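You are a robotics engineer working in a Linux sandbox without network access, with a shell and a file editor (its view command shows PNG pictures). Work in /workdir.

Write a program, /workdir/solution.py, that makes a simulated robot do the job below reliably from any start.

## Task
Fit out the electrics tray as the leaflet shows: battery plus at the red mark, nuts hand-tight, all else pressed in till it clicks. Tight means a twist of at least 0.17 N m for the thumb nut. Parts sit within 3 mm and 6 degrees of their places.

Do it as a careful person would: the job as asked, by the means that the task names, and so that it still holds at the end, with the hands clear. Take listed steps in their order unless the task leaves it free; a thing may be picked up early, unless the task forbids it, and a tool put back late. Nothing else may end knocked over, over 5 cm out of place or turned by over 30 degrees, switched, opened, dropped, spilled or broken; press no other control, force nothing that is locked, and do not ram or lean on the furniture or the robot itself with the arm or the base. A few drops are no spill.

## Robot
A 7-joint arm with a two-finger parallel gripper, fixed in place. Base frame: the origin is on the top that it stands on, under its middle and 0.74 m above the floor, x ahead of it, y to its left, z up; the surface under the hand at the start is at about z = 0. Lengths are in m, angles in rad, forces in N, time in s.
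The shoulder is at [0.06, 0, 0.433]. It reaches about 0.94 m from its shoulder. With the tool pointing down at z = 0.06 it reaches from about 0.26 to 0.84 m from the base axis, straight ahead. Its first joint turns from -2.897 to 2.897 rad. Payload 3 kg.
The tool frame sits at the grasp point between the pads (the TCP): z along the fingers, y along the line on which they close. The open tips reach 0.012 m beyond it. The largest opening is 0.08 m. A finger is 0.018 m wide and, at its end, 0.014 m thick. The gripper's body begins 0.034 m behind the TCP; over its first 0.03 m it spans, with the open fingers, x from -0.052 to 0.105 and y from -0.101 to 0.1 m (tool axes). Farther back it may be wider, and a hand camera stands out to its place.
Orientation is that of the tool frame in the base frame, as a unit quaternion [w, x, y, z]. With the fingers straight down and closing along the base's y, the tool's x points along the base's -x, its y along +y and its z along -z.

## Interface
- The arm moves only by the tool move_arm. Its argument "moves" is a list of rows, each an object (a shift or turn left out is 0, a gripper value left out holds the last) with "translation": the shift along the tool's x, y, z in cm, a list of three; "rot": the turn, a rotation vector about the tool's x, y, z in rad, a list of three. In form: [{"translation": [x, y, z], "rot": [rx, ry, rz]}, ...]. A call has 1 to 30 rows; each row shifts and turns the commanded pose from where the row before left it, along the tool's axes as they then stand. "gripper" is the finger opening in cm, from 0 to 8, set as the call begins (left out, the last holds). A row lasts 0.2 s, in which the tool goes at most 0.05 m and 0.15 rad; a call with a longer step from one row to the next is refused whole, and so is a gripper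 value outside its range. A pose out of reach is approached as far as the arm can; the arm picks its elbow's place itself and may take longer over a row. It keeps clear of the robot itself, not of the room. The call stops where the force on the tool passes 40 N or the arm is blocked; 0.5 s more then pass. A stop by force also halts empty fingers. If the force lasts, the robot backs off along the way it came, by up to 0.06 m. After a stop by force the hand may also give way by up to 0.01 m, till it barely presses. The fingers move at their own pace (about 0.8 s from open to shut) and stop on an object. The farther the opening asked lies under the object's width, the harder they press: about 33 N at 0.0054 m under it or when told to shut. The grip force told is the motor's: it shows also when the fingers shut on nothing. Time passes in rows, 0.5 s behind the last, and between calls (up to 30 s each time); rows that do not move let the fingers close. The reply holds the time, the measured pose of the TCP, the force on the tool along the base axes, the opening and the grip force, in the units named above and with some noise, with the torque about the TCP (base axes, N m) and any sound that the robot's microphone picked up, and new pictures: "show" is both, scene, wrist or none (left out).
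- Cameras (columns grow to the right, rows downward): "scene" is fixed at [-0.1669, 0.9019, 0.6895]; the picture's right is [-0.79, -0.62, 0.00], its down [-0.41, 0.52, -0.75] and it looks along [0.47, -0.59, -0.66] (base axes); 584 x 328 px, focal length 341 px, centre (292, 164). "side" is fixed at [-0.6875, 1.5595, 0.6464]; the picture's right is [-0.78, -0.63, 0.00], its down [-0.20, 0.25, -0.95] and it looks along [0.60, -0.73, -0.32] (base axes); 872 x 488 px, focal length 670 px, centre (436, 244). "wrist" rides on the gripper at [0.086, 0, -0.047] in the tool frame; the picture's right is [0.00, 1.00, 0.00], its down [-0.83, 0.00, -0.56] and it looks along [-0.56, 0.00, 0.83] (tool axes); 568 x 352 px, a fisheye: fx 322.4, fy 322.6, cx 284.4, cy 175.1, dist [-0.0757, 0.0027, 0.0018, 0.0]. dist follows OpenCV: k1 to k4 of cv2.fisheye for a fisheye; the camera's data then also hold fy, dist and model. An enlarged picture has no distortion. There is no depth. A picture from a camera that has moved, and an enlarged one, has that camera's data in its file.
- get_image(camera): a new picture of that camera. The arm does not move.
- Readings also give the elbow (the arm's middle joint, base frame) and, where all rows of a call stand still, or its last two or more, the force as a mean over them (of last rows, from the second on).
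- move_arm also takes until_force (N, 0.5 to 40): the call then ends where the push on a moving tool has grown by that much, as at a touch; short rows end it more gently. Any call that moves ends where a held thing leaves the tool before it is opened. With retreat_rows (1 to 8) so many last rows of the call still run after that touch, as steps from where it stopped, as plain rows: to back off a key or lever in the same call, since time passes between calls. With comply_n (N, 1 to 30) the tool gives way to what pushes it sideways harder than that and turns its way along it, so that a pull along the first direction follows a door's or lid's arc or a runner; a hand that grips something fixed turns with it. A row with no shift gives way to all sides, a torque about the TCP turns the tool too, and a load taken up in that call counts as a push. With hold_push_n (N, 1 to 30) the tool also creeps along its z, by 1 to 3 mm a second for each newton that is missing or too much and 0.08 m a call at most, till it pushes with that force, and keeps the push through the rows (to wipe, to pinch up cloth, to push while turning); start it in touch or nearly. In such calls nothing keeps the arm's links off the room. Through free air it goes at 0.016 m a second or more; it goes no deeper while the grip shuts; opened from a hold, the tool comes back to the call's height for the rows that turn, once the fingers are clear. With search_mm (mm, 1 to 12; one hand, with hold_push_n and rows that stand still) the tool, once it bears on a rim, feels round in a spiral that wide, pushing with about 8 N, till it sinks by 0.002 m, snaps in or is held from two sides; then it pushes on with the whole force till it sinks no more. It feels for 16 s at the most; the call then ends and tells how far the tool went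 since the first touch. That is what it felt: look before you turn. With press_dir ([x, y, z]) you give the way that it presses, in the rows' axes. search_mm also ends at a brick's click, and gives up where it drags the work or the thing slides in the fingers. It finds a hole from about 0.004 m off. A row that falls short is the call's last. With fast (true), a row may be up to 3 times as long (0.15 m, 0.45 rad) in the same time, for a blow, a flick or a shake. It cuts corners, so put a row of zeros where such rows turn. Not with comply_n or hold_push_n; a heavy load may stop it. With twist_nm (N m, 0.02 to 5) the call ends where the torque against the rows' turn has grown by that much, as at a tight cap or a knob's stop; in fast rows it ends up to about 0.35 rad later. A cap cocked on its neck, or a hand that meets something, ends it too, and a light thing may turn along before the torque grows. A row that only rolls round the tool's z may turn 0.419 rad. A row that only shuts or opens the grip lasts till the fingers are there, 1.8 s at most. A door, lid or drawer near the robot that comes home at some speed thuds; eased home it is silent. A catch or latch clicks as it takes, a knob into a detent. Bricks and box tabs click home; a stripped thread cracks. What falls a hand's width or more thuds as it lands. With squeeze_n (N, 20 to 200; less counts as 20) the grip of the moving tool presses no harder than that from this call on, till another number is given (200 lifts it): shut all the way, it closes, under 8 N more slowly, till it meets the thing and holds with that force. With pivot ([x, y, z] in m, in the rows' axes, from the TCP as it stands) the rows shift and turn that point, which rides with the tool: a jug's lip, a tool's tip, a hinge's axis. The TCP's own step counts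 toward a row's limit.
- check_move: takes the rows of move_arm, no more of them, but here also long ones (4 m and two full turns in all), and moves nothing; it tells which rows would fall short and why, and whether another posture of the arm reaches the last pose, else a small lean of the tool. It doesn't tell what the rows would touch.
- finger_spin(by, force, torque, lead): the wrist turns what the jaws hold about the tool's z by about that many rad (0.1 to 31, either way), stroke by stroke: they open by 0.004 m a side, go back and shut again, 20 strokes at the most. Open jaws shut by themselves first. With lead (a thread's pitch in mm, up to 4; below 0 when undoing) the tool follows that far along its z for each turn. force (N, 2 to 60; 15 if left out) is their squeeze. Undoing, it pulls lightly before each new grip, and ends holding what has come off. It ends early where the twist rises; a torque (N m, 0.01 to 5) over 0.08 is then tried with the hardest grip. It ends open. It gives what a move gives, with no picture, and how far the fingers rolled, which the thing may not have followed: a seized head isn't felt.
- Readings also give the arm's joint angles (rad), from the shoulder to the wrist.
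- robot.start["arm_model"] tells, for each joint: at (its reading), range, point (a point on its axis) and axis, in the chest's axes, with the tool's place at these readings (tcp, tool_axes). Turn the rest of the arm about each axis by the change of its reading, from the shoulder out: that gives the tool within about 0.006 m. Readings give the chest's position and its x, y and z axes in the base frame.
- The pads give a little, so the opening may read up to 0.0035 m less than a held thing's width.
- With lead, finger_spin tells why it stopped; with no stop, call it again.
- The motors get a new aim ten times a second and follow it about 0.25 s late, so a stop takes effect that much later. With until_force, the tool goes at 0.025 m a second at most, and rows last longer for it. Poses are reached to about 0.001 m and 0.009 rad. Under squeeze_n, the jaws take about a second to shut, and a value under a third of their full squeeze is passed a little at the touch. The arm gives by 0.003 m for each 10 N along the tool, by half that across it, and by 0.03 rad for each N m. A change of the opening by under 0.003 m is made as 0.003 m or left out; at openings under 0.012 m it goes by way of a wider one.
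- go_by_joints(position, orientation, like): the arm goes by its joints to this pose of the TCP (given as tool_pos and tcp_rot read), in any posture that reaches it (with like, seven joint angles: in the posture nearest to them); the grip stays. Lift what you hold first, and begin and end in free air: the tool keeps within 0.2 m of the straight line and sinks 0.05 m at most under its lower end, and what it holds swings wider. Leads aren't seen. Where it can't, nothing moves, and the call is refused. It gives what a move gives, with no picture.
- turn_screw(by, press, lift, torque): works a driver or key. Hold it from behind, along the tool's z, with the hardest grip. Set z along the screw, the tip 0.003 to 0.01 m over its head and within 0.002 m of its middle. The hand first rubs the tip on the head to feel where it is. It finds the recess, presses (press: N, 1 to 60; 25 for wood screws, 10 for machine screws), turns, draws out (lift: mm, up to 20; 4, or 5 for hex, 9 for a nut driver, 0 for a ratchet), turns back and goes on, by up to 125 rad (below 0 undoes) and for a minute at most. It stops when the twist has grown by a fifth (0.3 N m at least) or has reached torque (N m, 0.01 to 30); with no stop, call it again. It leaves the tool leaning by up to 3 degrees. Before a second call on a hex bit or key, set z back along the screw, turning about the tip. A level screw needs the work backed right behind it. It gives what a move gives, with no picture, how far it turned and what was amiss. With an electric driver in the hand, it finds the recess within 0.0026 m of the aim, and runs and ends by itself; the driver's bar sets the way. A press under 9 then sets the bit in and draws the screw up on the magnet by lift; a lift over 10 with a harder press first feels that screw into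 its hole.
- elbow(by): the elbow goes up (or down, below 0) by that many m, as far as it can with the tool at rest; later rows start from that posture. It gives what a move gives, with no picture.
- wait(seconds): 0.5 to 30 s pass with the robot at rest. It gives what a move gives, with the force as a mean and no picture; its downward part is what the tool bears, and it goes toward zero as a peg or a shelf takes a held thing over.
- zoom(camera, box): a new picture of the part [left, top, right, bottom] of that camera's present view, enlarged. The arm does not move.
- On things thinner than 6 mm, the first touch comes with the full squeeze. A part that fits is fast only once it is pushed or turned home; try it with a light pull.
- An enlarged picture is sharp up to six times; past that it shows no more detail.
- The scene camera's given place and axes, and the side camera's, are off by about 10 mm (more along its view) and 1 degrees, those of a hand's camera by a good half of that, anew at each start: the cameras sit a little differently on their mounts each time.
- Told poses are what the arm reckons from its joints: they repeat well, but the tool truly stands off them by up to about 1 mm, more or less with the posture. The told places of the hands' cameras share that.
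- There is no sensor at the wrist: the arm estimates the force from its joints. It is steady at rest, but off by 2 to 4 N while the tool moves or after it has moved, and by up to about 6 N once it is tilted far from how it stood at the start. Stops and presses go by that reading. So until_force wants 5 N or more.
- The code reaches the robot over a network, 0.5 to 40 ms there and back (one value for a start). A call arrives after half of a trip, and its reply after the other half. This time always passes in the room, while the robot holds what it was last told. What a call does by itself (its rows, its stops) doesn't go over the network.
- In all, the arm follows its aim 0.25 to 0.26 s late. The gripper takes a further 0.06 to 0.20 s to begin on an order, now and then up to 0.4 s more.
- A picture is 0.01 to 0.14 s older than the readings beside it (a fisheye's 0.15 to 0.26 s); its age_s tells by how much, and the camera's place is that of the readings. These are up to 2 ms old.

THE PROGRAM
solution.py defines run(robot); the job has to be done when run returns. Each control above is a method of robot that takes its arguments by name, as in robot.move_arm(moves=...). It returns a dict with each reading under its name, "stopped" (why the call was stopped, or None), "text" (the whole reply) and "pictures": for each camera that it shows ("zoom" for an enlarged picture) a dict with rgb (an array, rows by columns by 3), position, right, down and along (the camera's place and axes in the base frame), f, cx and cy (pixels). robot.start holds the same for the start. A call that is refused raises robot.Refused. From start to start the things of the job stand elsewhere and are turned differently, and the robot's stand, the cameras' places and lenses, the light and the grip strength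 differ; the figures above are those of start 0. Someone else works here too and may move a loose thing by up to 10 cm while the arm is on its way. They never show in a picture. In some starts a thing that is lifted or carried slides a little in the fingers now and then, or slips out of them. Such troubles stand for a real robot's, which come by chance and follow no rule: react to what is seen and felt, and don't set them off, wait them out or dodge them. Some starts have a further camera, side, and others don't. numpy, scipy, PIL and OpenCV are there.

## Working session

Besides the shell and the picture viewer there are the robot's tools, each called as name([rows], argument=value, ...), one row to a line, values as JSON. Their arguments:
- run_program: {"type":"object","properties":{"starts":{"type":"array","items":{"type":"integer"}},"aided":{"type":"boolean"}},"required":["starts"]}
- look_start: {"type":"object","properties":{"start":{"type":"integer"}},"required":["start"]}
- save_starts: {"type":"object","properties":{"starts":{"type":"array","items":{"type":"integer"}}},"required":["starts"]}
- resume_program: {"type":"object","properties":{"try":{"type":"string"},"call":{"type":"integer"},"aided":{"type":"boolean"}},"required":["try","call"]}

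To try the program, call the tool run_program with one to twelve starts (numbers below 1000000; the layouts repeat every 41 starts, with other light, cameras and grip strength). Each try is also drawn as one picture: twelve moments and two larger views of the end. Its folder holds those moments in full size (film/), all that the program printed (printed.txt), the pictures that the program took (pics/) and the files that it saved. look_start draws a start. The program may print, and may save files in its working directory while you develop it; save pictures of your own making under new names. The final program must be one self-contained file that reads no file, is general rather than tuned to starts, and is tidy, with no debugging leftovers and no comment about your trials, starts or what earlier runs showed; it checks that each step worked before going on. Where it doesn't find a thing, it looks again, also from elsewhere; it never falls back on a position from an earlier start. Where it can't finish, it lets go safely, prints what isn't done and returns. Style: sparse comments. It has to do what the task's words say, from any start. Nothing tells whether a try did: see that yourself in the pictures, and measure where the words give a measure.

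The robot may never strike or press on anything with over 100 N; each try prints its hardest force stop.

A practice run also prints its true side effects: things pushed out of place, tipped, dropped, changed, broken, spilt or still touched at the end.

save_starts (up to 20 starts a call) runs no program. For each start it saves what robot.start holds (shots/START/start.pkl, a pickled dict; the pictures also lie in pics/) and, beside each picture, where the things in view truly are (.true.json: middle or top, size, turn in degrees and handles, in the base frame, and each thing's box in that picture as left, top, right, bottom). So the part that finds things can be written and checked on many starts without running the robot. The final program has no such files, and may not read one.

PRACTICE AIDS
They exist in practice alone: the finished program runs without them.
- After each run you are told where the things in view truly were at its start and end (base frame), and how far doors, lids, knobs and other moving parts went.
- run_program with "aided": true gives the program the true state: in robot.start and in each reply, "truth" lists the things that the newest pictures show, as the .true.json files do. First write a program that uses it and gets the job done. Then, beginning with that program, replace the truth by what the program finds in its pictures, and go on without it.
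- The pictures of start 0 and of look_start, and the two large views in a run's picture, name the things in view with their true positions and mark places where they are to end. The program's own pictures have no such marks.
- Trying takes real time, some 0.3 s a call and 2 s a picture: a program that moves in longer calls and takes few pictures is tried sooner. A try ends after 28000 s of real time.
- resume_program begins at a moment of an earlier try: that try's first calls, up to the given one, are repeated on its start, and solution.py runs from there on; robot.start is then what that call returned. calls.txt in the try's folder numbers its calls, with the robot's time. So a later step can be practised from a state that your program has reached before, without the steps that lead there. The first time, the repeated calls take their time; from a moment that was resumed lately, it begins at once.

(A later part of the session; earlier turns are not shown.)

```bash
cd /workdir; cat src/80_fitter*
```

```text
# ---------------------------------------------------------------- handling the parts

TIGHT = 0.17
NUT_HOME = 114.0
DITHER = np.array([(0, 0, 0), (0, 0, 0), (1.3, 0, 0), (-1.3, 0, 0), (0, 1.3, 0), (0, -1.3, 0)])


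def flush(kind, G):
    """The grip once the closing fingers have turned the part onto its faces."""
    held = inv(G)
    R = held[:3, :3]
    faces = np.r_[R.T, -R.T]
    if kind.round:
        across = unit(EYE[1] - R[:, 2] * R[1, 2])
        faces = np.array([R[:, 2], -R[:, 2], across])
    face = faces[faces[:, 1].argmax()]
    held = moved(held, np.r_[0, 0, 0, unit(np.cross(face, EYE[1])) * angle_between(face, EYE[1])], kind.centre)
    reach = carry(held, kind.corners)[:, 1]
    return inv(shifted(held, -EYE[1] * (reach.max() + reach.min()) / 2))


def breadth(part):
    return np.ptp(part.kind.span(part.G[:3, 1]))


def upright(T, foot):
    return pose(foot, rot(2, np.arctan2(T[1, 0], T[0, 0])))


class Handler(Lookout):
    """Picks parts up, sets them down and pushes them."""

    def __init__(self, robot):
        super().__init__(robot)
        self.held = None

    def opening(self, P, width, way, obstacles):
        """How far to open the fingers round a part: as wide as the room beside it bears."""
        least = passage(P[None], width, way, obstacles)[0]
        for spare in (6, 4.5, 3.2, 2.2, 1.5):
            if passage(P[None], width, way, obstacles, spare=spare)[0] <= max(least + 0.1, tightness(spare)):
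                break
        return min(width + 2 * spare, 80)

    def hover(self, P, way=UP, height=HOVER, extra=0.0):
        """Goes to where the tool can come straight down on P from, or up to extra higher."""
        self.shun(P)
        A = shifted(P, way * height)
        for more in (extra, extra / 2, 0) if extra else [0]:
            L = shifted(A, UP * more)
            q = self.posture(P, [A, L], self.fixed)[0]
            if q is not None and (not more or min(self.gaps(q[None])) > 6):
                break
        else:
            raise Trouble('a place is out of reach')
        if norm(L[:3, 3] - self.arm.T[:3, 3]) > 25 or abs(q - self.arm.q).max() > 0.3:
            self.travel(L, q)
        elif not self.arm.line(L, 10):
            raise Trouble('the arm was stopped on its way')
        self.failed = self.failed[:-1]

    def descend(self, P, way=UP, gap=4.0, past=0.0):
        """Comes down on P, the last part slowly; returns how far it is left short."""
        self.inspected = None
        aim = self.arm.approach(P, way, gap)
        if aim is not None:
            self.arm.feel(shifted(aim, -way * past), 5.5, 1.3)
        return (self.arm.T[:3, 3] - P[:3, 3]) @ way

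    def withdraw(self, way=UP, far=HOVER):
        """Backs off in a straight line, short of the robot's stand and the leaflet."""
        T = shifted(self.arm.T, np.outer(np.linspace(0, far, 12), way))
        room = clearance(fingers(0, self.arm.width) + HAND + self.load, T, self.scenery).min(1)
        self.arm.line(T[np.cumprod(room > min(room[0], 4) - 1).sum() - 1], 8)

    def retarget(self, plan):
        """The pinch on the part as it is seen from over it, or None if it has to be planned anew."""
        part, kind = plan.part, plan.part.kind
        before, tight = part.T, self.arm.width - plan.width < 8
        view = self.glance(part, carry(self.arm.T, 1.15 * self.seams().p) if tight else ())
        if not self.sighted(part, [view]):
            return None
        if kind.round:
            turn = spin(np.cross(before[:3, 2], part.T[:3, 2]))
            part.T = kind.placed(turn @ before[:3, :3], kind.middle(part.T))
        P = part.T @ plan.G
        planned, now = passage(np.array([plan.P, P]), plan.width, plan.way, self.around(part))
        if now > planned + 2.5:
            if difference(kind, part.T, before) < 0.5:
                self.shun(plan.P)
            return None
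        return shifted(P, -P[:3, 1] * self.play(view)) if tight else P

    def pick(self, plan):
        part, kind, arm = plan.part, plan.part.kind, self.arm
        arm.grip(self.opening(plan.P, plan.width, plan.way, self.around(part)))
        self.hover(plan.P, plan.way, extra=0.7 * kind.radius)
        P = self.retarget(plan)
        if P is None:
            return False
        self.shun(P)
        part.sure = False
        arm.line(shifted(P, plan.way * HOVER), 10)
        depth = carry(part.T, kind.corners)[:, 2].max() - fingers(arm.width, arm.width).at(P).corners()[:, 2].min()
        short = self.descend(P, plan.way, np.clip(depth + 1, 4, 14))
        if short > 2.5:
            self.withdraw(plan.way, HOVER - min(short, 20))
            raise Trouble('the fingers met something beside the ' + kind.name)
        if arm.stopped:
            arm.nudge(UP * 0.4)
        opening, part.G = arm.width, flush(kind, inv(part.T) @ arm.T)
        arm.grip(0)
        if arm.stopped:
            arm.nudge(UP * 0.8)
            arm.grip(0)
        if not -4.2 < arm.width - breadth(part) < 2 + 4 * (not plan.flush) or arm.width < 0.9:
            arm.grip(opening)
            self.withdraw(plan.way)
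            raise Trouble('the fingers missed the ' + kind.name)
        self.held, self.load, part.T, part.mirages = part, kind.boxes.at(inv(part.G)), None, Boxes()
        arm.feel(shifted(arm.goal, plan.way * 12), 9 + 5 * (kind is BATTERY), 2.5)
        self.withdraw(plan.way, HOVER - 8)
        self.check_hold()
        self.failed = self.failed[:-1]
        return True

    def check_hold(self):
        part = self.held
        if self.arm.width < max(breadth(part) - 6, 0.9) or 'left the tool' in self.arm.text:
            part.last = part.kind.middle(self.arm.T @ inv(part.G))
            self.held, self.load = None, Boxes()
            raise Trouble('the %s slipped from the fingers' % part.kind.name)

    def look_at_load(self, points=(), loose=False):
        part, kind = self.held, self.held.kind
        self.check_hold()
        corners = carry(self.arm.T @ inv(part.G), kind.centre + (kind.corners - kind.centre) * 1.3)
        view = self.look(np.r_[corners, np.reshape(points, (-1, 3))], 0.28 + kind.radius / 600)
        part.G = self.in_hand(view, part, loose)[0]
        self.load = kind.boxes.at(inv(part.G))
        return view

    def release(self, T, sure=True):
        part, arm = self.held, self.arm
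        arm.grip(self.opening(arm.T, breadth(part), UP, self.around(part)))
        self.held, self.load, part.T = None, Boxes(), T
        self.note(part, T, sure)
        self.withdraw(far=HOVER + 0.5 * part.kind.radius)

    def set_down(self, end, seat):
        part, arm = self.held, self.arm
        T = self.free_spot(part, end, breadth(part), arm.T[:3, 3], seat)
        self.hover(T @ part.G, height=20)
        self.look_at_load(T[:3, 3] + CORNERS * (20, 20, 0))
        P = T @ part.G
        level = clearance(fingers(arm.width, arm.width + 12) + HAND, P, GROUND).min() > -0.8
        if not level:
            P = pose(P[:3, 3], arm.T[:3, :3])
            P = shifted(P, UP * (part.kind.lowest(T) - part.kind.lowest(P @ inv(part.G))))
        arm.line(shifted(P, UP * 20), 10)
        arm.feel(shifted(P, UP * 4), 7, 4)
        arm.feel(shifted(P, -UP * 2.5), 5.5, 1.3)
        self.check_hold()
        short = arm.T[2, 3] - P[2, 3]
        arm.line(shifted(arm.T, UP * 0.3))
        part.moves += 1
        self.release(pose((arm.T @ inv(part.G))[:3, 3] * (1, 1, 0) + UP * T[2, 3], T[:3, :3]),
                     level and short < 2.5 and level_with(part.kind, T)[1] < 0.05)

    def push(self, plan):
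        part, arm = plan.part, self.arm
        arm.grip(0)
        self.hover(plan.P, plan.way)
        self.shun(plan.P)
        part.sure = False
        if self.descend(plan.P, plan.way, 10) > 2.5:
            self.withdraw(plan.way, 20)
            raise Trouble('the fingers met something beside the ' + part.kind.name)
        if arm.stopped:
            arm.nudge(UP * 0.6)
        start, along = arm.T[:3, 3], unit(plan.push)
        arm.feel(shifted(arm.goal, plan.push), 10, 3)
        self.note(part, shifted(part.T, along * max(norm(arm.T[:3, 3] - start) - 2.5, 0)), False)
        arm.nudge(-along * 3)
        self.withdraw(plan.way if passage(arm.T[None], 0, UP, self.around(part), spare=0)[0] > 3 else UP)


class Fitter(Handler):
    """Fills the seats."""

    def __init__(self, robot):
        super().__init__(robot)
        self.steps, self.wanted = leaflet(), self.parts[0]

    def align_seat(self, seat, view):
        """A cap's seat goes with the battery."""
        battery = self.parts[0]
        patch = Patch(view, seat.T[:3, 3], 90, 'grey', 0.3, self.boxes(battery) + self.load.at(self.arm.T), 'red')
        T = fit(BATTERY.shape, [patch], battery.T, [0.8, 0.8, 0.3, 1e-5, 1e-5, 0.01], (2, 1.5, 1, 0.7))
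        seat.T[:2, 3] = carry(T, [(-40 if seat.kind is RED_CAP else 40, -9, 0)])[0, :2]

    def line_up(self, end, goal):
        """Looks at the held part over its goal; returns the tool's end pose, or None if the grip does not allow it."""
        part = self.held
        room, height = self.goal_costs(part, goal, part.G[None])[2], goal.entry + 12 - end[2, 3]
        planned = room((end @ part.G)[None], breadth(part))[0]
        self.hover(end @ part.G, height=height)
        mouth = goal.T[:3, 3] * (1, 1, 0) + UP * goal.entry
        view = self.look_at_load(mouth + CORNERS * (part.kind.radius + 20) * (1, 1, 0))
        if part.kind in (RED_CAP, BLACK_CAP):
            self.align_seat(goal, view)
            end[:2, 3] = goal.T[:2, 3]
        for lift in (0, 0.7, 1.4) if isinstance(goal, Slot) else [0]:
            P = shifted(end @ part.G, UP * lift)
            if room(P[None], breadth(part))[0] < min(planned + 2.5, 16):
                self.arm.line(shifted(P, UP * (height - lift)), 10)
                return P
        return None

    def park(self, end, slot):
        """Stands the held fuse in a slot; tells whether that worked."""
        part, P = self.held, self.line_up(end, slot)
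        if P is None:
            return False
        self.descend(P, gap=max(slot.entry + 0.5 - end[2, 3], 1))
        self.check_hold()
        if (self.arm.T @ inv(part.G))[2, 3] > slot.entry - 1.5:
            self.withdraw(far=10)
            self.shun(P)
            return False
        part.moves += 1
        self.release(upright(end, slot.T[:3, 3]), False)
        return True

    def drive(self, P, seat):
        """Pushes the held part into its seat; returns how far it is left short."""
        arm, depth = self.arm, seat.entry - seat.T[2, 3]
        aim = arm.approach(P, UP, depth + 1)
        self.check_hold()
        if aim is not None and not seat.clicks:
            arm.feel(shifted(aim, -UP * 3), 7 + 4 * (seat.kind is BATTERY), 2)
        elif aim is not None and arm.feel(shifted(aim, UP * min(6, depth)), 9, 2) < 3:
            self.check_hold()
            arm.line(shifted(aim, -UP * 8), 1.2, until_force=16)
            if arm.clicked and arm.T[2, 3] > P[2, 3]:
                arm.line(shifted(aim, -UP * 8), 1.2, until_force=11)
            elif not arm.clicked and arm.T[2, 3] < P[2, 3] + 6 and seat.kind not in FUSES.values():
                arm.line(shifted(aim, -UP * 12), 1.2, until_force=31)
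        return arm.T[2, 3] - P[2, 3]

    def insert(self, end, seat):
        """Puts the held part into its seat; tells whether that worked."""
        part, arm = self.held, self.arm
        arm.sounds.clear()
        for attempt, offset in enumerate(DITHER):
            P = self.line_up(end, seat)
            if P is None:
                return False
            short = self.drive(shifted(P, offset), seat)
            if short > 2 and not arm.clicked and attempt % 2 and part.kind not in FUSES.values():
                arm.line(arm.T, hold_push_n=10, search_mm=3, press_dir=(-arm.T[2, :3]).tolist())
                short = arm.T[2, 3] - P[2, 3]
            self.check_hold()
            if arm.clicked or short < (1 if seat.clicks else 2):
                arm.line(shifted(arm.T, UP * 0.3))
                seat.clicked, seat.tries = arm.clicked, 0
                self.release(upright(end, (arm.T @ inv(part.G))[:3, 3] * (1, 1, 0) + UP * seat.T[2, 3]))
                self.sighted(part)
                return True
            self.withdraw(far=seat.entry + 12 - seat.T[2, 3] - short)
        if part.kind is COVER and short > 15:
            part.G = COVER.flip @ part.G
        self.shun(P)
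        return False

    def pry(self, end, lever):
        """Stands a fuse up in its pocket with the blades of the one that is held."""
        arm, trapped = self.arm, lever.trapped
        P = self.line_up(end, lever)
        if P is None:
            return False
        if self.descend(P, gap=5) < 1.5:
            start = arm.goal
            for offset in lever.arc():
                arm.line(shifted(start, offset), 1.5, until_force=20)
            arm.nudge(-2 * lever.T[:3, 0], 1)
        self.withdraw()
        trapped.sure, trapped.moves = False, trapped.moves + 1
        return True

    def deliver(self, seat, plan=None):
        """Takes the held part towards the seat, or else sets it down."""
        part = self.held
        for attempt in range(4):
            plan = plan or self.ending(part, breadth(part), seat if attempt < 3 else None)
            if plan.cost == np.inf:
                raise Trouble('there is no way to put down the ' + part.kind.name)
            if not plan.goal:
                return self.set_down(plan.end, seat)
            if (self.insert if plan.goal is seat else self.park)(plan.end.copy(), plan.goal):
                return
            plan = None

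    def upright_over(self, point, width, part):
        """The easiest pose of the tool, fingers down, at a point."""
        P = pose(point, tool(around(24)))
        costs = 0.15 * norm(P[:, :3, 0] - self.arm.T[:3, 0]) + passage(P, width, UP, self.around(part), spare=0)
        best, _ = cheapest(costs, [lambda i: self.strain(P[i])])
        if best is None:
            raise Trouble('there is no room over the ' + part.kind.name)
        return P[best]

    def press(self, part, seat):
        """Presses a part home with shut fingers; tells whether it went all the way."""
        arm, kind = self.arm, part.kind
        top = seat.T[:3, 3] + UP * (kind.top + TIP)
        raised = max(carry(part.T, kind.corners)[:, 2].max() + TIP - top[2], 0)
        P = self.upright_over(top, 0, part)
        arm.grip(0)
        self.hover(P, height=raised + 15)
        arm.sounds.clear()
        aim = arm.approach(P, UP, raised + 2)
        for force in (20, 32) if seat.clicks else [12]:
            if aim is not None and not arm.clicked:
                arm.line(shifted(aim, -UP * 13), 1.2, until_force=force)
        short = arm.T[2, 3] - top[2]
        seat.clicked |= arm.clicked
        self.withdraw(far=HOVER + 0.5 * kind.radius)
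        self.inspected = None
        part.T = upright(part.T, seat.T[:3, 3] + UP * short * (short > 1.5 and not arm.clicked))
        self.sighted(part)
        return abs(short) < 1.5

    def screw(self, seat):
        """Turns a nut some way down its stud, with the fingers above the battery's posts; tells whether it is tight."""
        part, arm = seat.part, self.arm
        P = self.upright_over(seat.T[:3, 3] * (1, 1, 0) + UP * (max(part.T[2, 3] + 6.5, 124) + TIP), 33, part)
        arm.grip(34)
        self.hover(P, height=18)
        self.look(seat.T[:3, 3] + CORNERS * (45, 45, 0))
        if self.descend(P, gap=9) > 2:
            self.withdraw(far=15)
            raise Trouble('the fingers met something beside a nut')
        rolled, hard = arm.twirl(np.clip(2 * PI * (part.T[2, 3] - NUT_HOME) + 6, 6, 15))
        part.T = upright(part.T, np.r_[seat.T[:2, 3], max(part.T[2, 3] - rolled / 2 / PI, NUT_HOME)])
        tight = part.T[2, 3] < NUT_HOME + 0.5 and (arm.twist() > TIGHT or hard)
        self.withdraw()
        return tight

    def tighten(self, seats):
        """Turns the nuts by turns, so that the bar stays level, till each is tight beside the other."""
        firm = []
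        for seat in seats * 10:
            try:
                if self.screw(seat):
                    firm.append(seat)
            except Trouble as trouble:
                print('Setback:', trouble)
                self.recover()
            if len(firm) > 2 and set(firm[1:]) == set(seats):
                return
        raise Trouble('the nuts did not come tight')

    def finish(self, part, seat):
        """Sees to a part that has entered its seat."""
        seat.tries += 1
        home = seat.has(part.T) and (seat.clicked or not seat.clicks)
        if not home and part.kind is not NUT:
            home = self.press(part, seat) or seat.clicked
        if home and part.sure and seat.has(part.T):
            part.seat, seat.part, self.failed = seat, part, self.failed[:0]
            if part.kind in FUSES.values():
                part.T = seat.T

    def advance(self, seat):
        """Takes one step towards filling the seat."""
        self.slots = {}
        if self.held:
            return self.deliver(seat if self.held.kind is seat.kind else None)
        for part in self.parts:
            if part.T is None and part.last is not None:
                return self.hunt(part)
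        part = min((p for p in self.parts if p.kind is seat.kind and not p.seat), key=lambda p: p.remoteness(seat))
        self.wanted = part
        if part.T is None:
            return self.hunt(part)
        if not part.sure:
            return self.inspect(part)
        if seat.takes(part.T) and seat.tries < 3:
            return self.finish(part, seat)
        seat.clicked = False
        plan = self.next_step(part, seat)
        if plan.cost == np.inf:
            part.sure = False
            raise Trouble('there is no way to take hold of the ' + part.kind.name)
        if not plan.part.sure or (plan.push is not None and plan.part is not self.inspected):
            self.inspect(plan.part)
        elif plan.push is not None:
            self.push(plan)
        elif self.pick(plan):
            if not plan.flush:
                self.look_at_load(loose=True)
            self.deliver(seat if plan.part is part else None, plan if plan.flush else None)

    def fill(self, seat):
        setbacks = 0
        for _ in range(30):
            if seat.part or setbacks > 5:
                break
            try:
                self.advance(seat)
            except (Trouble, self.robot.Refused) as trouble:
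                print('Setback:', trouble)
                setbacks += 1
                self.wanted.setbacks += 1
                self.recover()

    def recover(self):
        if self.held:
            try:
                self.check_hold()
            except Trouble:
                pass
        if min(self.gaps(self.arm.q[None])) < 6:
            self.withdraw(far=20)

    def review(self, seats):
        """Looks over filled seats; one whose part is not in it counts as empty again."""
        centre, views = np.mean([seat.T[:3, 3] for seat in seats], 0), []
        corners = np.concatenate([seat.kind.boxes.at(seat.T).corners() for seat in seats])
        points = corners + 20 * np.sign(corners - centre)
        for bearing in (-PI / 2, 0, PI):
            if len(views) < 2:
                views += self.look_from(bearing, centre, 130 + np.ptp(points[:, 0]) * 0.6, points, 0.4)
        self.inspected = None
        for seat in seats:
            part, T = seat.part, seat.part.T
            if not self.sighted(part, views):
                self.inspect(part)
            if part.T is None or not seat.has(part.T):
                part.seat, seat.part, seat.clicked, seat.tries = None, None, False, 0
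            else:
                part.T = T

    def prepare(self):
        self.find_tray()
        self.loose = ANYWHERE
        self.take_stock(self.calibrate())
        self.loose = Boxes()
        if any(part.T is None for part in self.parts):
            self.survey_anew()

    def complete(self, seats, shown=()):
        for _ in range(3):
            for seat in [*shown, *seats]:
                self.fill(seat)
            if shown and all(seat.part for seat in shown):
                self.review(shown)
            if all(seat.part for seat in [*shown, *seats]):
                return
        raise Trouble('a step could not be finished')

    def retire(self):
        """Lays down what is still held and takes the hand clear."""
        for _ in range(3):
            try:
                if self.held:
                    self.deliver(None)
                self.travel(*self.viewpoint(TRAY_MIDDLE, 400, self.bearings()[0], 0.45, PI))
                return
            except (Trouble, self.robot.Refused):
                self.recover()
        if self.held:
            self.arm.feel(shifted(self.arm.T, -UP * self.arm.T[2, 3]), 6, 3)
            self.release(self.arm.T @ inv(self.held.G), False)

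    def work(self):
        self.prepare()
        for seats in self.steps:
            self.complete(seats, seats * (seats is self.steps[0]))
            if seats[0].kind is NUT:
                self.tighten(seats)
        self.complete([], sum(self.steps[1:], []))
```

```bash
cd /workdir; cat src/62_planner* src/60_planning*
```

```text
class Seat:
    """A place that takes a part from above. The part is clear of it while its foot is over entry."""

    def __init__(self, kind, x, y, foot, entry):
        self.kind, self.T, self.entry = kind, pose((x, y, foot)), entry
        self.clicks = kind not in (BATTERY, BAR, NUT)
        self.part, self.clicked, self.tries = None, False, 0

    def poses(self, G):
        """For each grip, the poses in which to let go of the part, and their costs."""
        ends = self.T @ pose(R=rot(2, around(24 if self.kind.round else self.kind.fold)))
        tilt = np.arccos(np.clip(-G[:, 2, 2], -1, 1))
        cost = np.where(tilt < 0.8, 4.5 * tilt + 3 * tilt ** 2, np.inf)
        if self.kind is NUT:
            cost = np.where(tilt < 0.1, cost + norm(G[:, :2, 3]), np.inf)
        return np.broadcast_to(ends, (len(G),) + ends.shape), np.outer(cost, np.ones(len(ends)))

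    def miss(self, T):
        """How far a part at T is from sitting here: sideways, upwards and by turn."""
        d = T[:3, 3] - self.T[:3, 3]
        turns = [angle_between(T[:3, 2], UP)]
        if not self.kind.round:
            turns = [norm(spin_of(rot(2, yaw) @ T[:3, :3])) for yaw in around(self.kind.fold)]
        return norm(d[:2]), d[2], min(turns)

    def takes(self, T):
        """Whether a part at T has entered far enough to be pressed home."""
        aside, _, turn = self.miss(T)
        return aside < 3.5 and T[2, 3] < self.entry - 1 and turn < (0.3 if self.clicks else 0.08)

    def has(self, T):
        aside, above, turn = self.miss(T)
        return aside < 2.5 and above < 2 and turn < 0.12


class Slot(Seat):
    """An empty holder, or a gap between sockets, that keeps a fuse upright while the hand takes a new grip."""

    def poses(self, G):
        yaw, lean, past = grid((0, PI), steps(0.2, 0.1), (0, 3.5)).T
        ends = pose(self.T[:3, 3] + 7 * UP, rot(2, yaw) @ rot(1, lean)) @ pose(-7 * UP)
        P = ends @ G[:, None]
        tips = P[..., 2, 3] + TIP * P[..., 2, 2] - abs(P[..., 2, :2]) @ (9, 24)
        lift = np.maximum(self.entry + 1.2 - past - tips, 0.8)
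        tilt = np.arccos(np.clip(-P[..., 2, 2], -1, 1))
        cost = 0.12 * np.maximum(lift - 2, 0) ** 2 + 15 * lean ** 2 + tilt + 3 * (abs(G[:, None, 1, 1]) < 0.9)
        return shifted(ends, lift[..., None] * UP), np.where((lift < 7) & (tilt < 1.1), cost, np.inf)


class Lever(Seat):
    """Where the blades of a fuse get behind another that lies in a pocket. The wall is that far ahead of them."""

    def __init__(self, kind, T, trapped, wall):
        super().__init__(kind, 0, 0, 0, T[2, 3] + 15)
        self.T, self.trapped, self.wall = T, trapped, wall

    def poses(self, G):
        ends, cost = super().poses(G)
        return ends, np.where(abs(G[:, None, 0, 1]) > 0.9, cost, np.inf)

    def arc(self):
        """The way of the blades' tips as they tip the fuse up against the wall."""
        angles = np.linspace(0, 1.2, 7)
        ahead, up = self.wall - 17 * np.cos(angles), 17 * np.sin(angles)
        return np.outer(ahead, self.T[:3, 0]) + np.outer(up, UP)


def levers(part):
    """The places behind a fuse in a pocket, best first: the tips' pose, and how far the wall is from there."""
    middle, found = part.kind.middle(part.T), []
    for x, y, w, d, floor in POCKETS if part.kind in FUSES.values() and abs(part.T[2, 0]) > 0.9 else ():
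        centre, half = np.array([x, y, floor + 0.9]), np.array([w, d or w, 18]) / 2 - 3
        if (abs(middle - centre) < half).all():
            for R in rot(2, around(4) if d else np.arctan2(part.T[1, 1], part.T[0, 1]) + around(2)):
                wall, side = half @ abs(R[:, :2]) if d else (np.sqrt(half[0] ** 2 - 90), 10.5)
                aside = np.clip((middle - centre) @ R[:, 1], 10.5 - side, side - 10.5)
                back = np.arange(2, 17, 0.25)
                T = pose(centre + aside * R[:, 1] - np.outer(back, R[:, 0]), R)
                gaps = clearance(FUSE_BOXES, T, NESTS + part.kind.boxes.at(part.T)).min(1).clip(None, 1.8)
                i = gaps.argmax()
                found.append((-gaps[i] - 4 * abs(R[:, 0] @ part.T[:3, 1]), T[i], back[i] + wall))
    return [item[1:] for item in sorted(found, key=lambda item: item[0])]


class Part:
    """T is None while the part is lost or held. A sure part can be reached for without a closer look."""

    def __init__(self, kind):
        self.kind, self.T, self.G, self.seat = kind, None, None, None
        self.sure = False
        self.last = None
        self.moves = self.setbacks = 0
        self.mirages = Boxes()

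    def remoteness(self, seat):
        if self.T is None:
            return np.inf
        return norm(self.T[:3, 3] - seat.T[:3, 3]) + 300 * self.setbacks - 900 * (self.moves > 0 or seat.takes(self.T))


class Plan:
    """A pinch (the tool at P, coming from the direction way) and the pose that the part ends in; or a push."""

    def __init__(self, cost=np.inf, **details):
        self.cost, self.goal, self.push = cost, None, None
        self.__dict__.update(details)


def cheaper(*plans):
    return min(plans, key=lambda plan: plan.cost)


def rest_poses(kind, G):
    """For each grip, the ways to set the part on a floor, and how far each is from ready to be fitted.

    The last way is to let go of it, fingers down, just over the floor."""
    ups = np.r_[EYE, -EYE] * np.ones((len(G), 1, 1))
    left = [STEP + 3, STEP + 6, 2 * STEP + 5] * 2 if kind in FUSES.values() else [STEP + 1, STEP + 1, 0] * 2
    left[-1] = 0 if kind is NUT else 2 * STEP + 5
    if kind.round:
        ups[:, 0] = unit(np.cross(G[:, :3, 1], UP) + 1e-6 * G[:, :3, 0] * (1, 1, 0))
        ups[:, 3] = -ups[:, 0]
        left[1] = left[4] = np.inf
    axis = np.cross(ups, UP) + 1e-9 * EYE[0]
    R = spin((unit(axis) * angle_between(ups, UP)[..., None]).reshape(-1, 3)).reshape(len(G), -1, 3, 3)
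    T = pose(R=np.concatenate([R, DOWN @ inv(G)[:, None, :3, :3]], 1))
    T = shifted(T, -kind.middle(T) * (1, 1, 0) - kind.lowest(T)[..., None] * UP)
    T[:, -1, 2, 3] += np.maximum(TIP + 0.6 - (T[:, -1] @ G)[:, 2, 3], 0)
    return T, np.r_[left, 2 * STEP + 6]


class Planner(Station):
    """Works out the next step for a part. Its goal is the seat, a slot, or a floor (None)."""

    def __init__(self, robot):
        super().__init__(robot)
        self.parts = []
        self.strains, self.slots = {}, {}
        self.failed = np.zeros((0, 4, 4))

    def boxes(self, *without):
        return sum([p.kind.boxes.at(p.T) for p in self.parts if p.T is not None and p not in without], Boxes())

    def obstacles(self):
        return self.fixed + self.loose + self.boxes()

    def around(self, *without):
        return self.furniture + self.boxes(*without)

    def shun(self, P):
        self.failed = np.r_[self.failed, P[None]]

    def strain(self, P, way=UP):
        """The cost of a pose of the tool: for the arm's posture, and for being like one that has failed."""
        key = (*np.round(P[:3, 3] / 20), *np.round(P[:3, 1:3].ravel() * 14), *np.round(way * 3))
        if key not in self.strains:
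            self.strains[key] = self.posture(P, [shifted(P, way * HOVER)], self.fixed)[1]
        unlike = (self.failed - P)[:, :3] / (0.5, 0.5, 0.5, 8)
        return self.strains[key] + 4 * np.exp(-(unlike ** 2).sum((1, 2))).sum()

    def good_slots(self, part, seat):
        """The best free slots for a fuse, each with the cost of going on from there to the seat."""
        if (part, seat) not in self.slots:
            found = []
            for slot in (Slot(part.kind, *place) for place in SLOTS):
                if self.boxes().distance(slot.T[:3, 3] + 10 * UP).min(initial=99) > 6:
                    tilted = pose(slot.T[:3, 3] + 25 * UP, tool(around(2)[:, None], np.array([-0.6, 0.6]))).reshape(-1, 4, 4)
                    entering = min(passage(tilted, 19, UP, self.around(part)) + [self.strain(P) for P in tilted])
                    onward = self.pinch(part, slot.T, seat, limit=12, goals=[seat]).cost if entering < 8 else np.inf
                    found.append((entering + onward + 0.7 * (slot.T[2, 3] == PLATE_TOP), slot, onward))
            found.sort(key=lambda item: item[0])
            self.slots[part, seat] = [(slot, onward) for cost, slot, onward in found[:3] if cost < np.inf]
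        return self.slots[part, seat]

    def goals(self, part, seat):
        """The goals that lead towards the seat, and what is left to do after each."""
        slots = self.good_slots(part, seat) if seat and part.kind in FUSES.values() else []
        least = min([onward for _, onward in slots], default=0)
        slots = {slot: STEP + onward - least + 0.7 * part.moves for slot, onward in slots}
        return {**({seat: 3 - max(least, 3)} if seat else {}), **slots, None: 0}

    def goal_costs(self, part, goal, G, without=()):
        """The part's end poses for each grip; their first costs; and the slower costs of room and of the arm's strain."""
        if goal:
            obstacles, length = self.around(part, *without), goal.entry + 12 - goal.T[2, 3]
            return (*goal.poses(G), lambda P, width: passage(P, width, UP, obstacles, length=length), self.strain)
        ends, left = rest_poses(part.kind, G)
        tilt = np.arccos(np.clip(-(ends[..., 2, :3] * G[:, None, :3, 2]).sum(-1), -1, 1))
        prior = np.where(tilt < 1.06, STEP + left + np.minimum(left, STEP) * 0.5 * part.moves + 0.4 * tilt ** 2, np.inf)
        return ends, prior, lambda P, width: passage(shifted(P, UP * 0.4), width, UP, Boxes(), FLOOR, 0), lambda P: 0.3

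    def choose(self, part, grips, goal, left, limit, without):
        """The best pairing of a grip with one of the part's poses at the goal."""
        ends, prior, room, strain = self.goal_costs(part, goal, grips.G, without)
        count = prior.shape[1]

        def tools(index):
            i, j = np.divmod(index, count)
            return ends[i, j] @ grips.G[i], grips.width[i]

        extras = [lambda index: grips.access(index // count), lambda index: room(*tools(index)),
                  lambda index: self.strain(grips.P[index // count], grips.ways[index // count]) + strain(tools(index)[0])]
        best, cost = cheapest((prior + left + grips.cost[:, None]).ravel(), extras, limit)
        if best is None:
            return Plan()
        i, j = divmod(best, count)
        return Plan(cost, part=part, P=grips.P[i], G=grips.G[i], width=grips.width[i], way=grips.ways[i],
                    flush=grips.flush[i], end=ends[i, j], goal=goal)

    def pinch(self, part, T, seat, without=(), limit=25.0, skew=True, goals=None):
        """The best way to take the part from T towards the seat, or out of the way if there is no seat."""
        goals = dict.fromkeys(goals, 0) if goals else self.goals(part, seat)
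        rebate = STEP + 1 if part.kind in FUSES.values() and T[2, 2] < 0.6 else 0
        best, limit = Plan(), limit + rebate
        for skewed in (False, True)[:1 + skew]:
            if best.cost < STEP + 5 + rebate:
                break
            grips = Grips(part.kind, T, self.around(part, *without), skewed)
            for goal, left in goals.items():
                if len(grips.G) and (not skewed or not goal or goal.kind is COVER):
                    most = min(limit, best.cost, 12 + rebate if goal else np.inf)
                    best = cheaper(best, self.choose(part, grips, goal, left, most, without))
        best.cost -= rebate
        return best

    def ending(self, part, width, seat):
        """Where to take the part that is held."""
        best = Plan()
        for goal, left in self.goals(part, seat).items():
            ends, prior, room, strain = self.goal_costs(part, goal, part.G[None])
            P = ends[0] @ part.G
            prior = prior[0] + left + (0.1 * norm(P[:, :3, 0] - self.arm.T[:3, 0]) if goal else STEP)
            i, cost = cheapest(prior, [lambda i: room(P[i], width), lambda i: strain(P[i])], best.cost)
            if i is not None:
                best = Plan(cost, end=ends[0, i], goal=goal)
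        return best

    def free_spots(self, part, end, start, seat):
        """Places on a floor with room for the part, apart from each other, and their costs."""
        spots = floor_of((-440, 460, -260, 200), 20).reshape(-1, 3)
        size = norm(carry(end, part.kind.corners)[:, :2]).max()
        edge = rot(2, around(8))[:, :, 0] * (size + 10)
        flat = (ground_level(spots[:, None] + edge) == spots[:, 2:]).all(1)
        room = self.around(part).distance(spots + UP * 8).min(1) - size
        reach = norm(spots[:, :2] - self.arm.base[:2, 3])
        way = norm(spots - start) + (norm(spots - seat.T[:3, 3]) if seat else 0)
        cost = 20 / np.clip(room, 1, 70) + ((reach - 510) / 150) ** 2 + way / 500 + 0.5 * (spots[:, 2] == PLATE_TOP)
        cost[~flat | (room < 12)] = np.inf
        if not seat:
            cost += 3 * (spots[:, 2] == PLATE_TOP) + 3 * (norm(spots - start) < 110)
        found = []
        while len(found) < 14 and cost.min() < np.inf:
            found.append((spots[cost.argmin()], cost.min()))
            cost[norm(spots - found[-1][0]) < 55] = np.inf
        return found

    def free_spot(self, part, end, width, start, seat):
        """Where to set down the part, which end gives on a floor, so that the next step is easy."""
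        end = shifted(end, -UP * clearance(fingers(width, width + 6) + HAND, end @ part.G, FLOOR, 0).min())
        spots = self.free_spots(part, end, start, seat)
        T = np.reshape([pose(spot, rot(2, around(16))) @ end for spot, _ in spots], (-1, 4, 4))
        cost = np.repeat([c for _, c in spots], 16) + passage(shifted(T @ part.G, UP * 0.4), width, UP, self.around(part), spare=3)
        cost += [self.strain(P) if c < np.inf else 0 for P, c in zip(T @ part.G, cost)]
        if not np.isfinite(cost).any():
            raise Trouble('there is no free spot for the ' + part.kind.name)
        best, least = T[cost.argmin()], np.inf
        for looked in range(16 if seat else 0):
            i = cost.argmin()
            if cost[i] + max(1.5, 0.7 * looked) >= least or cost[i] == np.inf:
                break
            total = cost[i] + self.pinch(part, T[i], seat, limit=min(least - cost[i], 25), skew=False).cost
            best, least = (T[i], total) if total < least else (best, least)
            cost[i] = np.inf
            cost += 0.5 * (abs(T - T[i])[:, :3, :3].max((1, 2)) < 0.5) + 0.2 * (norm(T[:, :3, 3] - T[i, :3, 3]) < 40)
        return best

    def shove(self, part, seat, without=(), limit=25.0):
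        """The best push with shut fingers that brings the part to where it can be pinched."""
        kind, T = part.kind, part.T
        obstacles, corners = self.around(part, *without), carry(T, kind.corners)
        low, middle = corners[:, 2].min(), kind.middle(T)
        level = T[:3, abs(T[2, :3]).argmin()]
        heights = np.unique(np.minimum((1, 6, 11, 17), np.ptp(corners[:, 2]) - 3.5))
        best = Plan(limit)
        for heading in np.arctan2(level[1], level[0]) + around(4 if kind.radius > 40 else 8):
            d = rot(2, heading)[:, 0]
            far = np.arange(0, 100, 2.0)
            gaps = clearance(kind.boxes, shifted(T, np.outer(far, d) + UP), obstacles + GROUND).min(1)
            free = (gaps > min(gaps[0], 0.9) - 0.5) & (ground_level(middle + np.outer(far + 12, d)) >= low - 2)
            longest = far[np.cumprod(free).sum() - 1]
            yaw, tilt, height = grid(around(4), steps(0.98, 0.07), heights).T
            R = tool(heading + yaw, tilt)
            P = pose(middle * (1, 1, 0) + np.outer(low + height + abs(R[:, 2]) @ (9, 14, TIP), UP), R)
            P = shifted(P, -R[:, :, 2] * (1, 1, 0) * TIP - d * (middle @ d - (corners @ d).min() + 40))
            for _ in range(5):
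                P = shifted(P, np.outer(clearance(fingers(0, 0), P, kind.boxes.at(T), 40).min(1) - 2.5, d))
            ways = np.where(abs(tilt[:, None]) > 0.1, -R[:, :, 2], UP)
            ease, tight = STEP + 2 + 2 * abs(tilt) + 0.05 * height, passage(P, 0, ways, obstacles, spare=0)
            done = 0
            for length in sorted({min(v, longest) for v in (12, 22, 34, 48, 66, 90)} - {0, 2, 4}):
                for part_way in np.arange(length + 2.5, done, -8):
                    k = ease + tight < best.cost
                    tight[k] = np.maximum(tight[k], passage(shifted(P[k], d * part_way), 0, UP, obstacles, length=0, spare=0))
                done = length
                i, total = cheapest(ease + tight, [lambda i: self.strain(P[i], ways[i])], best.cost - 1)
                if i is None:
                    break
                total += length / 40
                total += self.pinch(part, shifted(T, d * length), seat, without, best.cost - total).cost
                if total < best.cost:
                    best = Plan(total, part=part, P=P[i], way=ways[i], push=d * (length + 2.5))
        return best if best.cost < limit else Plan()

    def next_step(self, part, seat, depth=0):
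        """What to do next to get the part to the seat or out of the way: this may be to move another part."""
        best = self.pinch(part, part.T, seat)
        if best.cost < 10 + 2 * part.moves:
            return best
        if depth == 0:
            best = cheaper(best, self.shove(part, seat, limit=min(best.cost, 25)))
        sites = [part.kind.middle(part.T)] + ([seat.T[:3, 3]] if seat else [])
        near = [(p.kind.boxes.at(p.T).distance(np.array(sites)).min(), p) for p in self.parts
                if p is not part and p.T is not None and not p.seat]
        near = [p for gap, p in sorted(near, key=lambda item: item[0]) if gap < 130][:5]
        for without in [[p] for p in near] + [near[:n] for n in range(2, len(near) + 1)]:
            limit = min(best.cost, 40) - (STEP + 2) * len(without)
            if depth > 1 or limit < 2 or (len(without) > 1 and best.cost < 20):
                break
            freed = self.pinch(part, part.T, seat, without, limit)
            if depth == 0 and min(best.cost, freed.cost) > 20 and (len(without) == len(near) or without[0] in near[:2]):
                freed = self.shove(part, seat, without, limit)
            if freed.cost < np.inf:
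                plan = self.next_step(without[0], None, depth + 1)
                plan.cost += freed.cost + (STEP + 2) * (len(without) - 1) - 2
                best = cheaper(best, plan)
        return best


SLOTS = ([(x + 10, y, PLATE_TOP, top) for x, y, _, _, top in FUSE_SOCKETS[:-1]]
         + [(x, y, BOARD_TOP, top) for x, y, _, _, top in HOLDERS[:6]])


def leaflet():
    """The seats, step by step."""
    def plugs(kinds, sockets):
        return [Seat(kind, x, y, PLATE_TOP, top) for kind, (x, y, *_, top) in zip(kinds, sockets)]

    return [plugs([FUSES[amps] for amps in (5, 10, 15, 10, 20, 30)], FUSE_SOCKETS)[::-1],
            [Seat(COVER, -58, -48, PLATE_TOP, 44)],
            plugs((RELAY, RELAY, FLASHER), SOCKETS[6:8] + [ROUND_SOCKET]),
            plugs((REGULATOR, IGNITION), SOCKETS[8:]),
            [Seat(BATTERY, -45, 58, PLATE_TOP, 49)],
            [Seat(BAR, -45, 67, 110, STUD_TOP)],
            [Seat(NUT, x, y, 120, STUD_TOP) for x, y in STUDS],
            [Seat(RED_CAP, -85, 49, 111, 119), Seat(BLACK_CAP, -5, 49, 111, 119)]]


# ---------------------------------------------------------------- choosing grips

STEP = 3.0
HOVER = 30.0
FLOOR = Boxes.block(2000, 2000, (-40, 0))


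def pinches(kind, T, skewed):
    """Lines to close the fingers on: the line, the normal of the faces that it meets, and the skew between them."""
    R = T[:3, :3]
    normals = list(R.T)
    if kind.round:
        level = unit(np.cross(R[:, 2], UP)) if abs(R[2, 2]) < 0.999 else R[:, 0]
        normals = [R[:, 2]] + [spin(R[:, 2] * a) @ level for a in around(24)[:12]]
    if not skewed:
        return [(n, n, 0.0) for n in normals if abs(n[2]) < 0.4]
    lines = []
    for n in normals[:2] if kind in FUSES.values() or kind.round and abs(R[2, 2]) < 0.8 else normals:
        for turn, roll in grid(steps(0.6, 0.2), steps(0.22, 0.11)):
            line = (rot(2, np.arctan2(n[1], n[0]) + turn) @ rot(1, roll))[:, 0]
            skew = angle_between(line, n)
            if 0.05 < skew < np.clip(14 / kind.radius, 0.25, 0.8) and not (turn and kind.round and abs(R[2, 2]) > 0.8):
                lines.append((line, n, skew))
    return lines


class Grips:
    """Ways to pinch a part that lies at T: the tool's poses in the part's frame (G) and in the board's (P)."""
    PAD = grid(np.arange(-8.5, 9), [0], np.arange(-8.5, TIP))

    def __init__(self, kind, T, obstacles, skewed):
        tilts = steps(0.7, 0.35) if skewed else steps(1.05, 0.0875 if kind.radius < 18 and not kind.round else 0.131)
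        found = [self.on_line(kind, T, tilts, *pinch) for pinch in pinches(kind, T, skewed)]
        found = [item for item in found if item] or [(np.zeros((0, 4, 4)), [], [], [])]
        self.G, self.width, self.cost, self.flush = (np.concatenate(column) for column in zip(*found))
        self.P, self.obstacles = T @ self.G, obstacles
        self.room, self.ways = np.full(len(self.G), np.nan), np.tile(UP, (len(self.G), 1))
        pinned = clearance(kind.boxes, shifted(T, np.outer((0, 6, 14, 24), UP)), obstacles).min(1)
        self.cost += 3 * (pinned[1:].min() < min(pinned[0], 0) - 1.5)

    def access(self, index):
        """The cost of getting the fingers into these grips, from above or else along their length."""
        new = np.unique(index[np.isnan(self.room[index])])
        self.room[new] = passage(self.P[new], self.width[new], UP, self.obstacles)
        new = new[(self.room[new] > 1.5) & (self.P[new, 2, 2] > -0.95)]
        along = passage(self.P[new], self.width[new], -self.P[new, :3, 2], self.obstacles) + 0.7
        new, along = new[along < self.room[new]], along[along < self.room[new]]
        self.room[new], self.ways[new] = along, -self.P[new, :3, 2]
        return self.room[index]

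    def on_line(self, kind, T, tilts, line, normal, skew):
        reach = kind.span(line @ T[:3, :3]) + line @ T[:3, 3]
        width = np.ptp(reach)
        if width > 68:
            return None
        middle = kind.middle(T)
        middle = middle + line * (reach.mean() - middle @ line)
        endwise = abs(normal @ T[:3, 2]) > 0.9
        first = T[:3, 0] if endwise else T[:3, 2]
        plane = np.array([first, np.cross(normal, first)])
        half = abs(plane @ T[:3, :3]) @ kind.core
        if endwise:
            half = np.minimum(half, np.maximum(abs(kind.corners[kind.corners[:, 2] < 0.1, :2]).max(0), 2.3))
        if kind.round:
            half = 0.8 * half if endwise else np.array([kind.core[2], 3])
        down = unit(line * line[2] - UP)
        side = np.cross(line, down)
        wide, tall = half @ abs(plane @ side), half @ abs(plane[:, 2])
        low, top = kind.lowest(T), middle[2] + tall
        levels = np.linspace(max(low + 0.7, top - 24), top - 2.2, int(np.clip(2 * tall, 3, 9)))
        offsets = np.unique(np.r_[np.linspace(-1, 1, 7 if skew else 11) * (wide + 7), 0])
        tilt, offset, level = grid(tilts, offsets, levels).T
        z = np.outer(np.cos(tilt), down) + np.outer(np.sin(tilt), side)
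        R = np.stack([np.cross(line, z), np.broadcast_to(line, z.shape), z], -1)
        drop = abs(R[:, 2]) @ (9, width / 2 + 15, TIP)
        p = np.outer(offset, side) + np.outer((level + drop - middle[2]) / down[2], down)
        pad = ((plane @ R) @ self.PAD.T + (p @ plane.T)[..., None]).astype(np.float32)
        touch = (abs(pad) < half[:, None]).all(1)
        area = touch.sum(1)
        lever = norm((pad * touch[:, None]).sum(2) / np.maximum(area, 1)[:, None] @ plane * (1, 1, 0.2))
        ample = min(2.4 * half.prod(), 260)
        cost = (0.45 * np.maximum(ample / np.maximum(area, 1), 1) + lever * (0.25 if kind is BATTERY else 0.04)
                + 0.5 * tilt ** 2 + 3 * abs(line[2]) + endwise * (2 if kind in FUSES.values() else 0.7)
                + (1.5 + 4 * skew) * (skew > 0) + 0.15 * np.maximum(low + 1.8 - level, 0))
        G = inv(T) @ pose(middle + p, R)
        keep = area > max(0.16 * ample, 7)
        if kind is BAR and width > 40:
            keep = (area > 14) & (clearance(fingers(width + 1, width + 12), G, kind.boxes).min(1) > 0.45) & (not skew)
        G = G[keep]
        G = np.r_[G, G @ pose(R=rot(2, PI))]
        return G, np.full(len(G), round(width, 1)), np.tile(cost[keep], 2), np.full(len(G), not skew)


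def tightness(gap):
    return np.where(gap > -0.8, 3 / np.clip(gap + 1, 0.2, 6) - 0.5, np.inf)


def passage(P, width, way, obstacles, ground=GROUND, length=HOVER, spare=1.0):
    """The cost of the hand's coming down to the poses P from the directions way, with its fingers just open."""
    cost = np.zeros(len(P))
    way = np.broadcast_to(way, (len(P), 3))
    for w in np.unique(width):
        jaws = fingers(w, w + 2 * spare)
        tips = Boxes(jaws.T[:2], jaws.h[:2])
        index = np.nonzero(np.broadcast_to(width, len(P)) == w)[0]
        gap = np.full(len(index), 5.0)
        stages = [(tips, 0, obstacles, 0), (tips, 0, ground, None), (HAND, 0, obstacles + ground, 2), (jaws, 0, obstacles, 0)]
        stages += [(jaws, far, obstacles + ground, 0) for far in (4.5, 11, 20) if far < length]
        stages += [(jaws + HAND, far, obstacles + ground, 1) for far in np.arange(length, 8, -15)]
        for movers, far, things, margin in stages:
            gaps = clearance(movers, shifted(P[index], way[index] * far), things, 5 + (margin or 0)).min(1)
            gap = np.where(gaps > 0.2, gap, -1) if margin is None else np.minimum(gap, gaps - margin)
            cost[index] = tightness(gap)
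            index, gap = index[gap > -0.8], gap[gap > -0.8]
    return cost


def cheapest(costs, extras, limit=np.inf, budget=6000):
    """The index with the least cost once the extra costs, which are slow to reckon, are added; and that cost."""
    order = np.argsort(costs)[:budget]
    best = None
    for first in range(0, len(order), 300):
        index = order[first:first + 300]
        total = costs[index]
        for extra in extras[:-1]:
            index, total = index[total < limit], total[total < limit]
            total = total + extra(index) if len(index) else total
        for k in np.argsort(total):
            if total[k] >= limit:
                break
            cost = total[k] + extras[-1](index[k])
            if cost < limit:
                best, limit = index[k], cost
        if costs[order[first]] >= limit:
            break
    return best, limit if best is not None else np.inf
```

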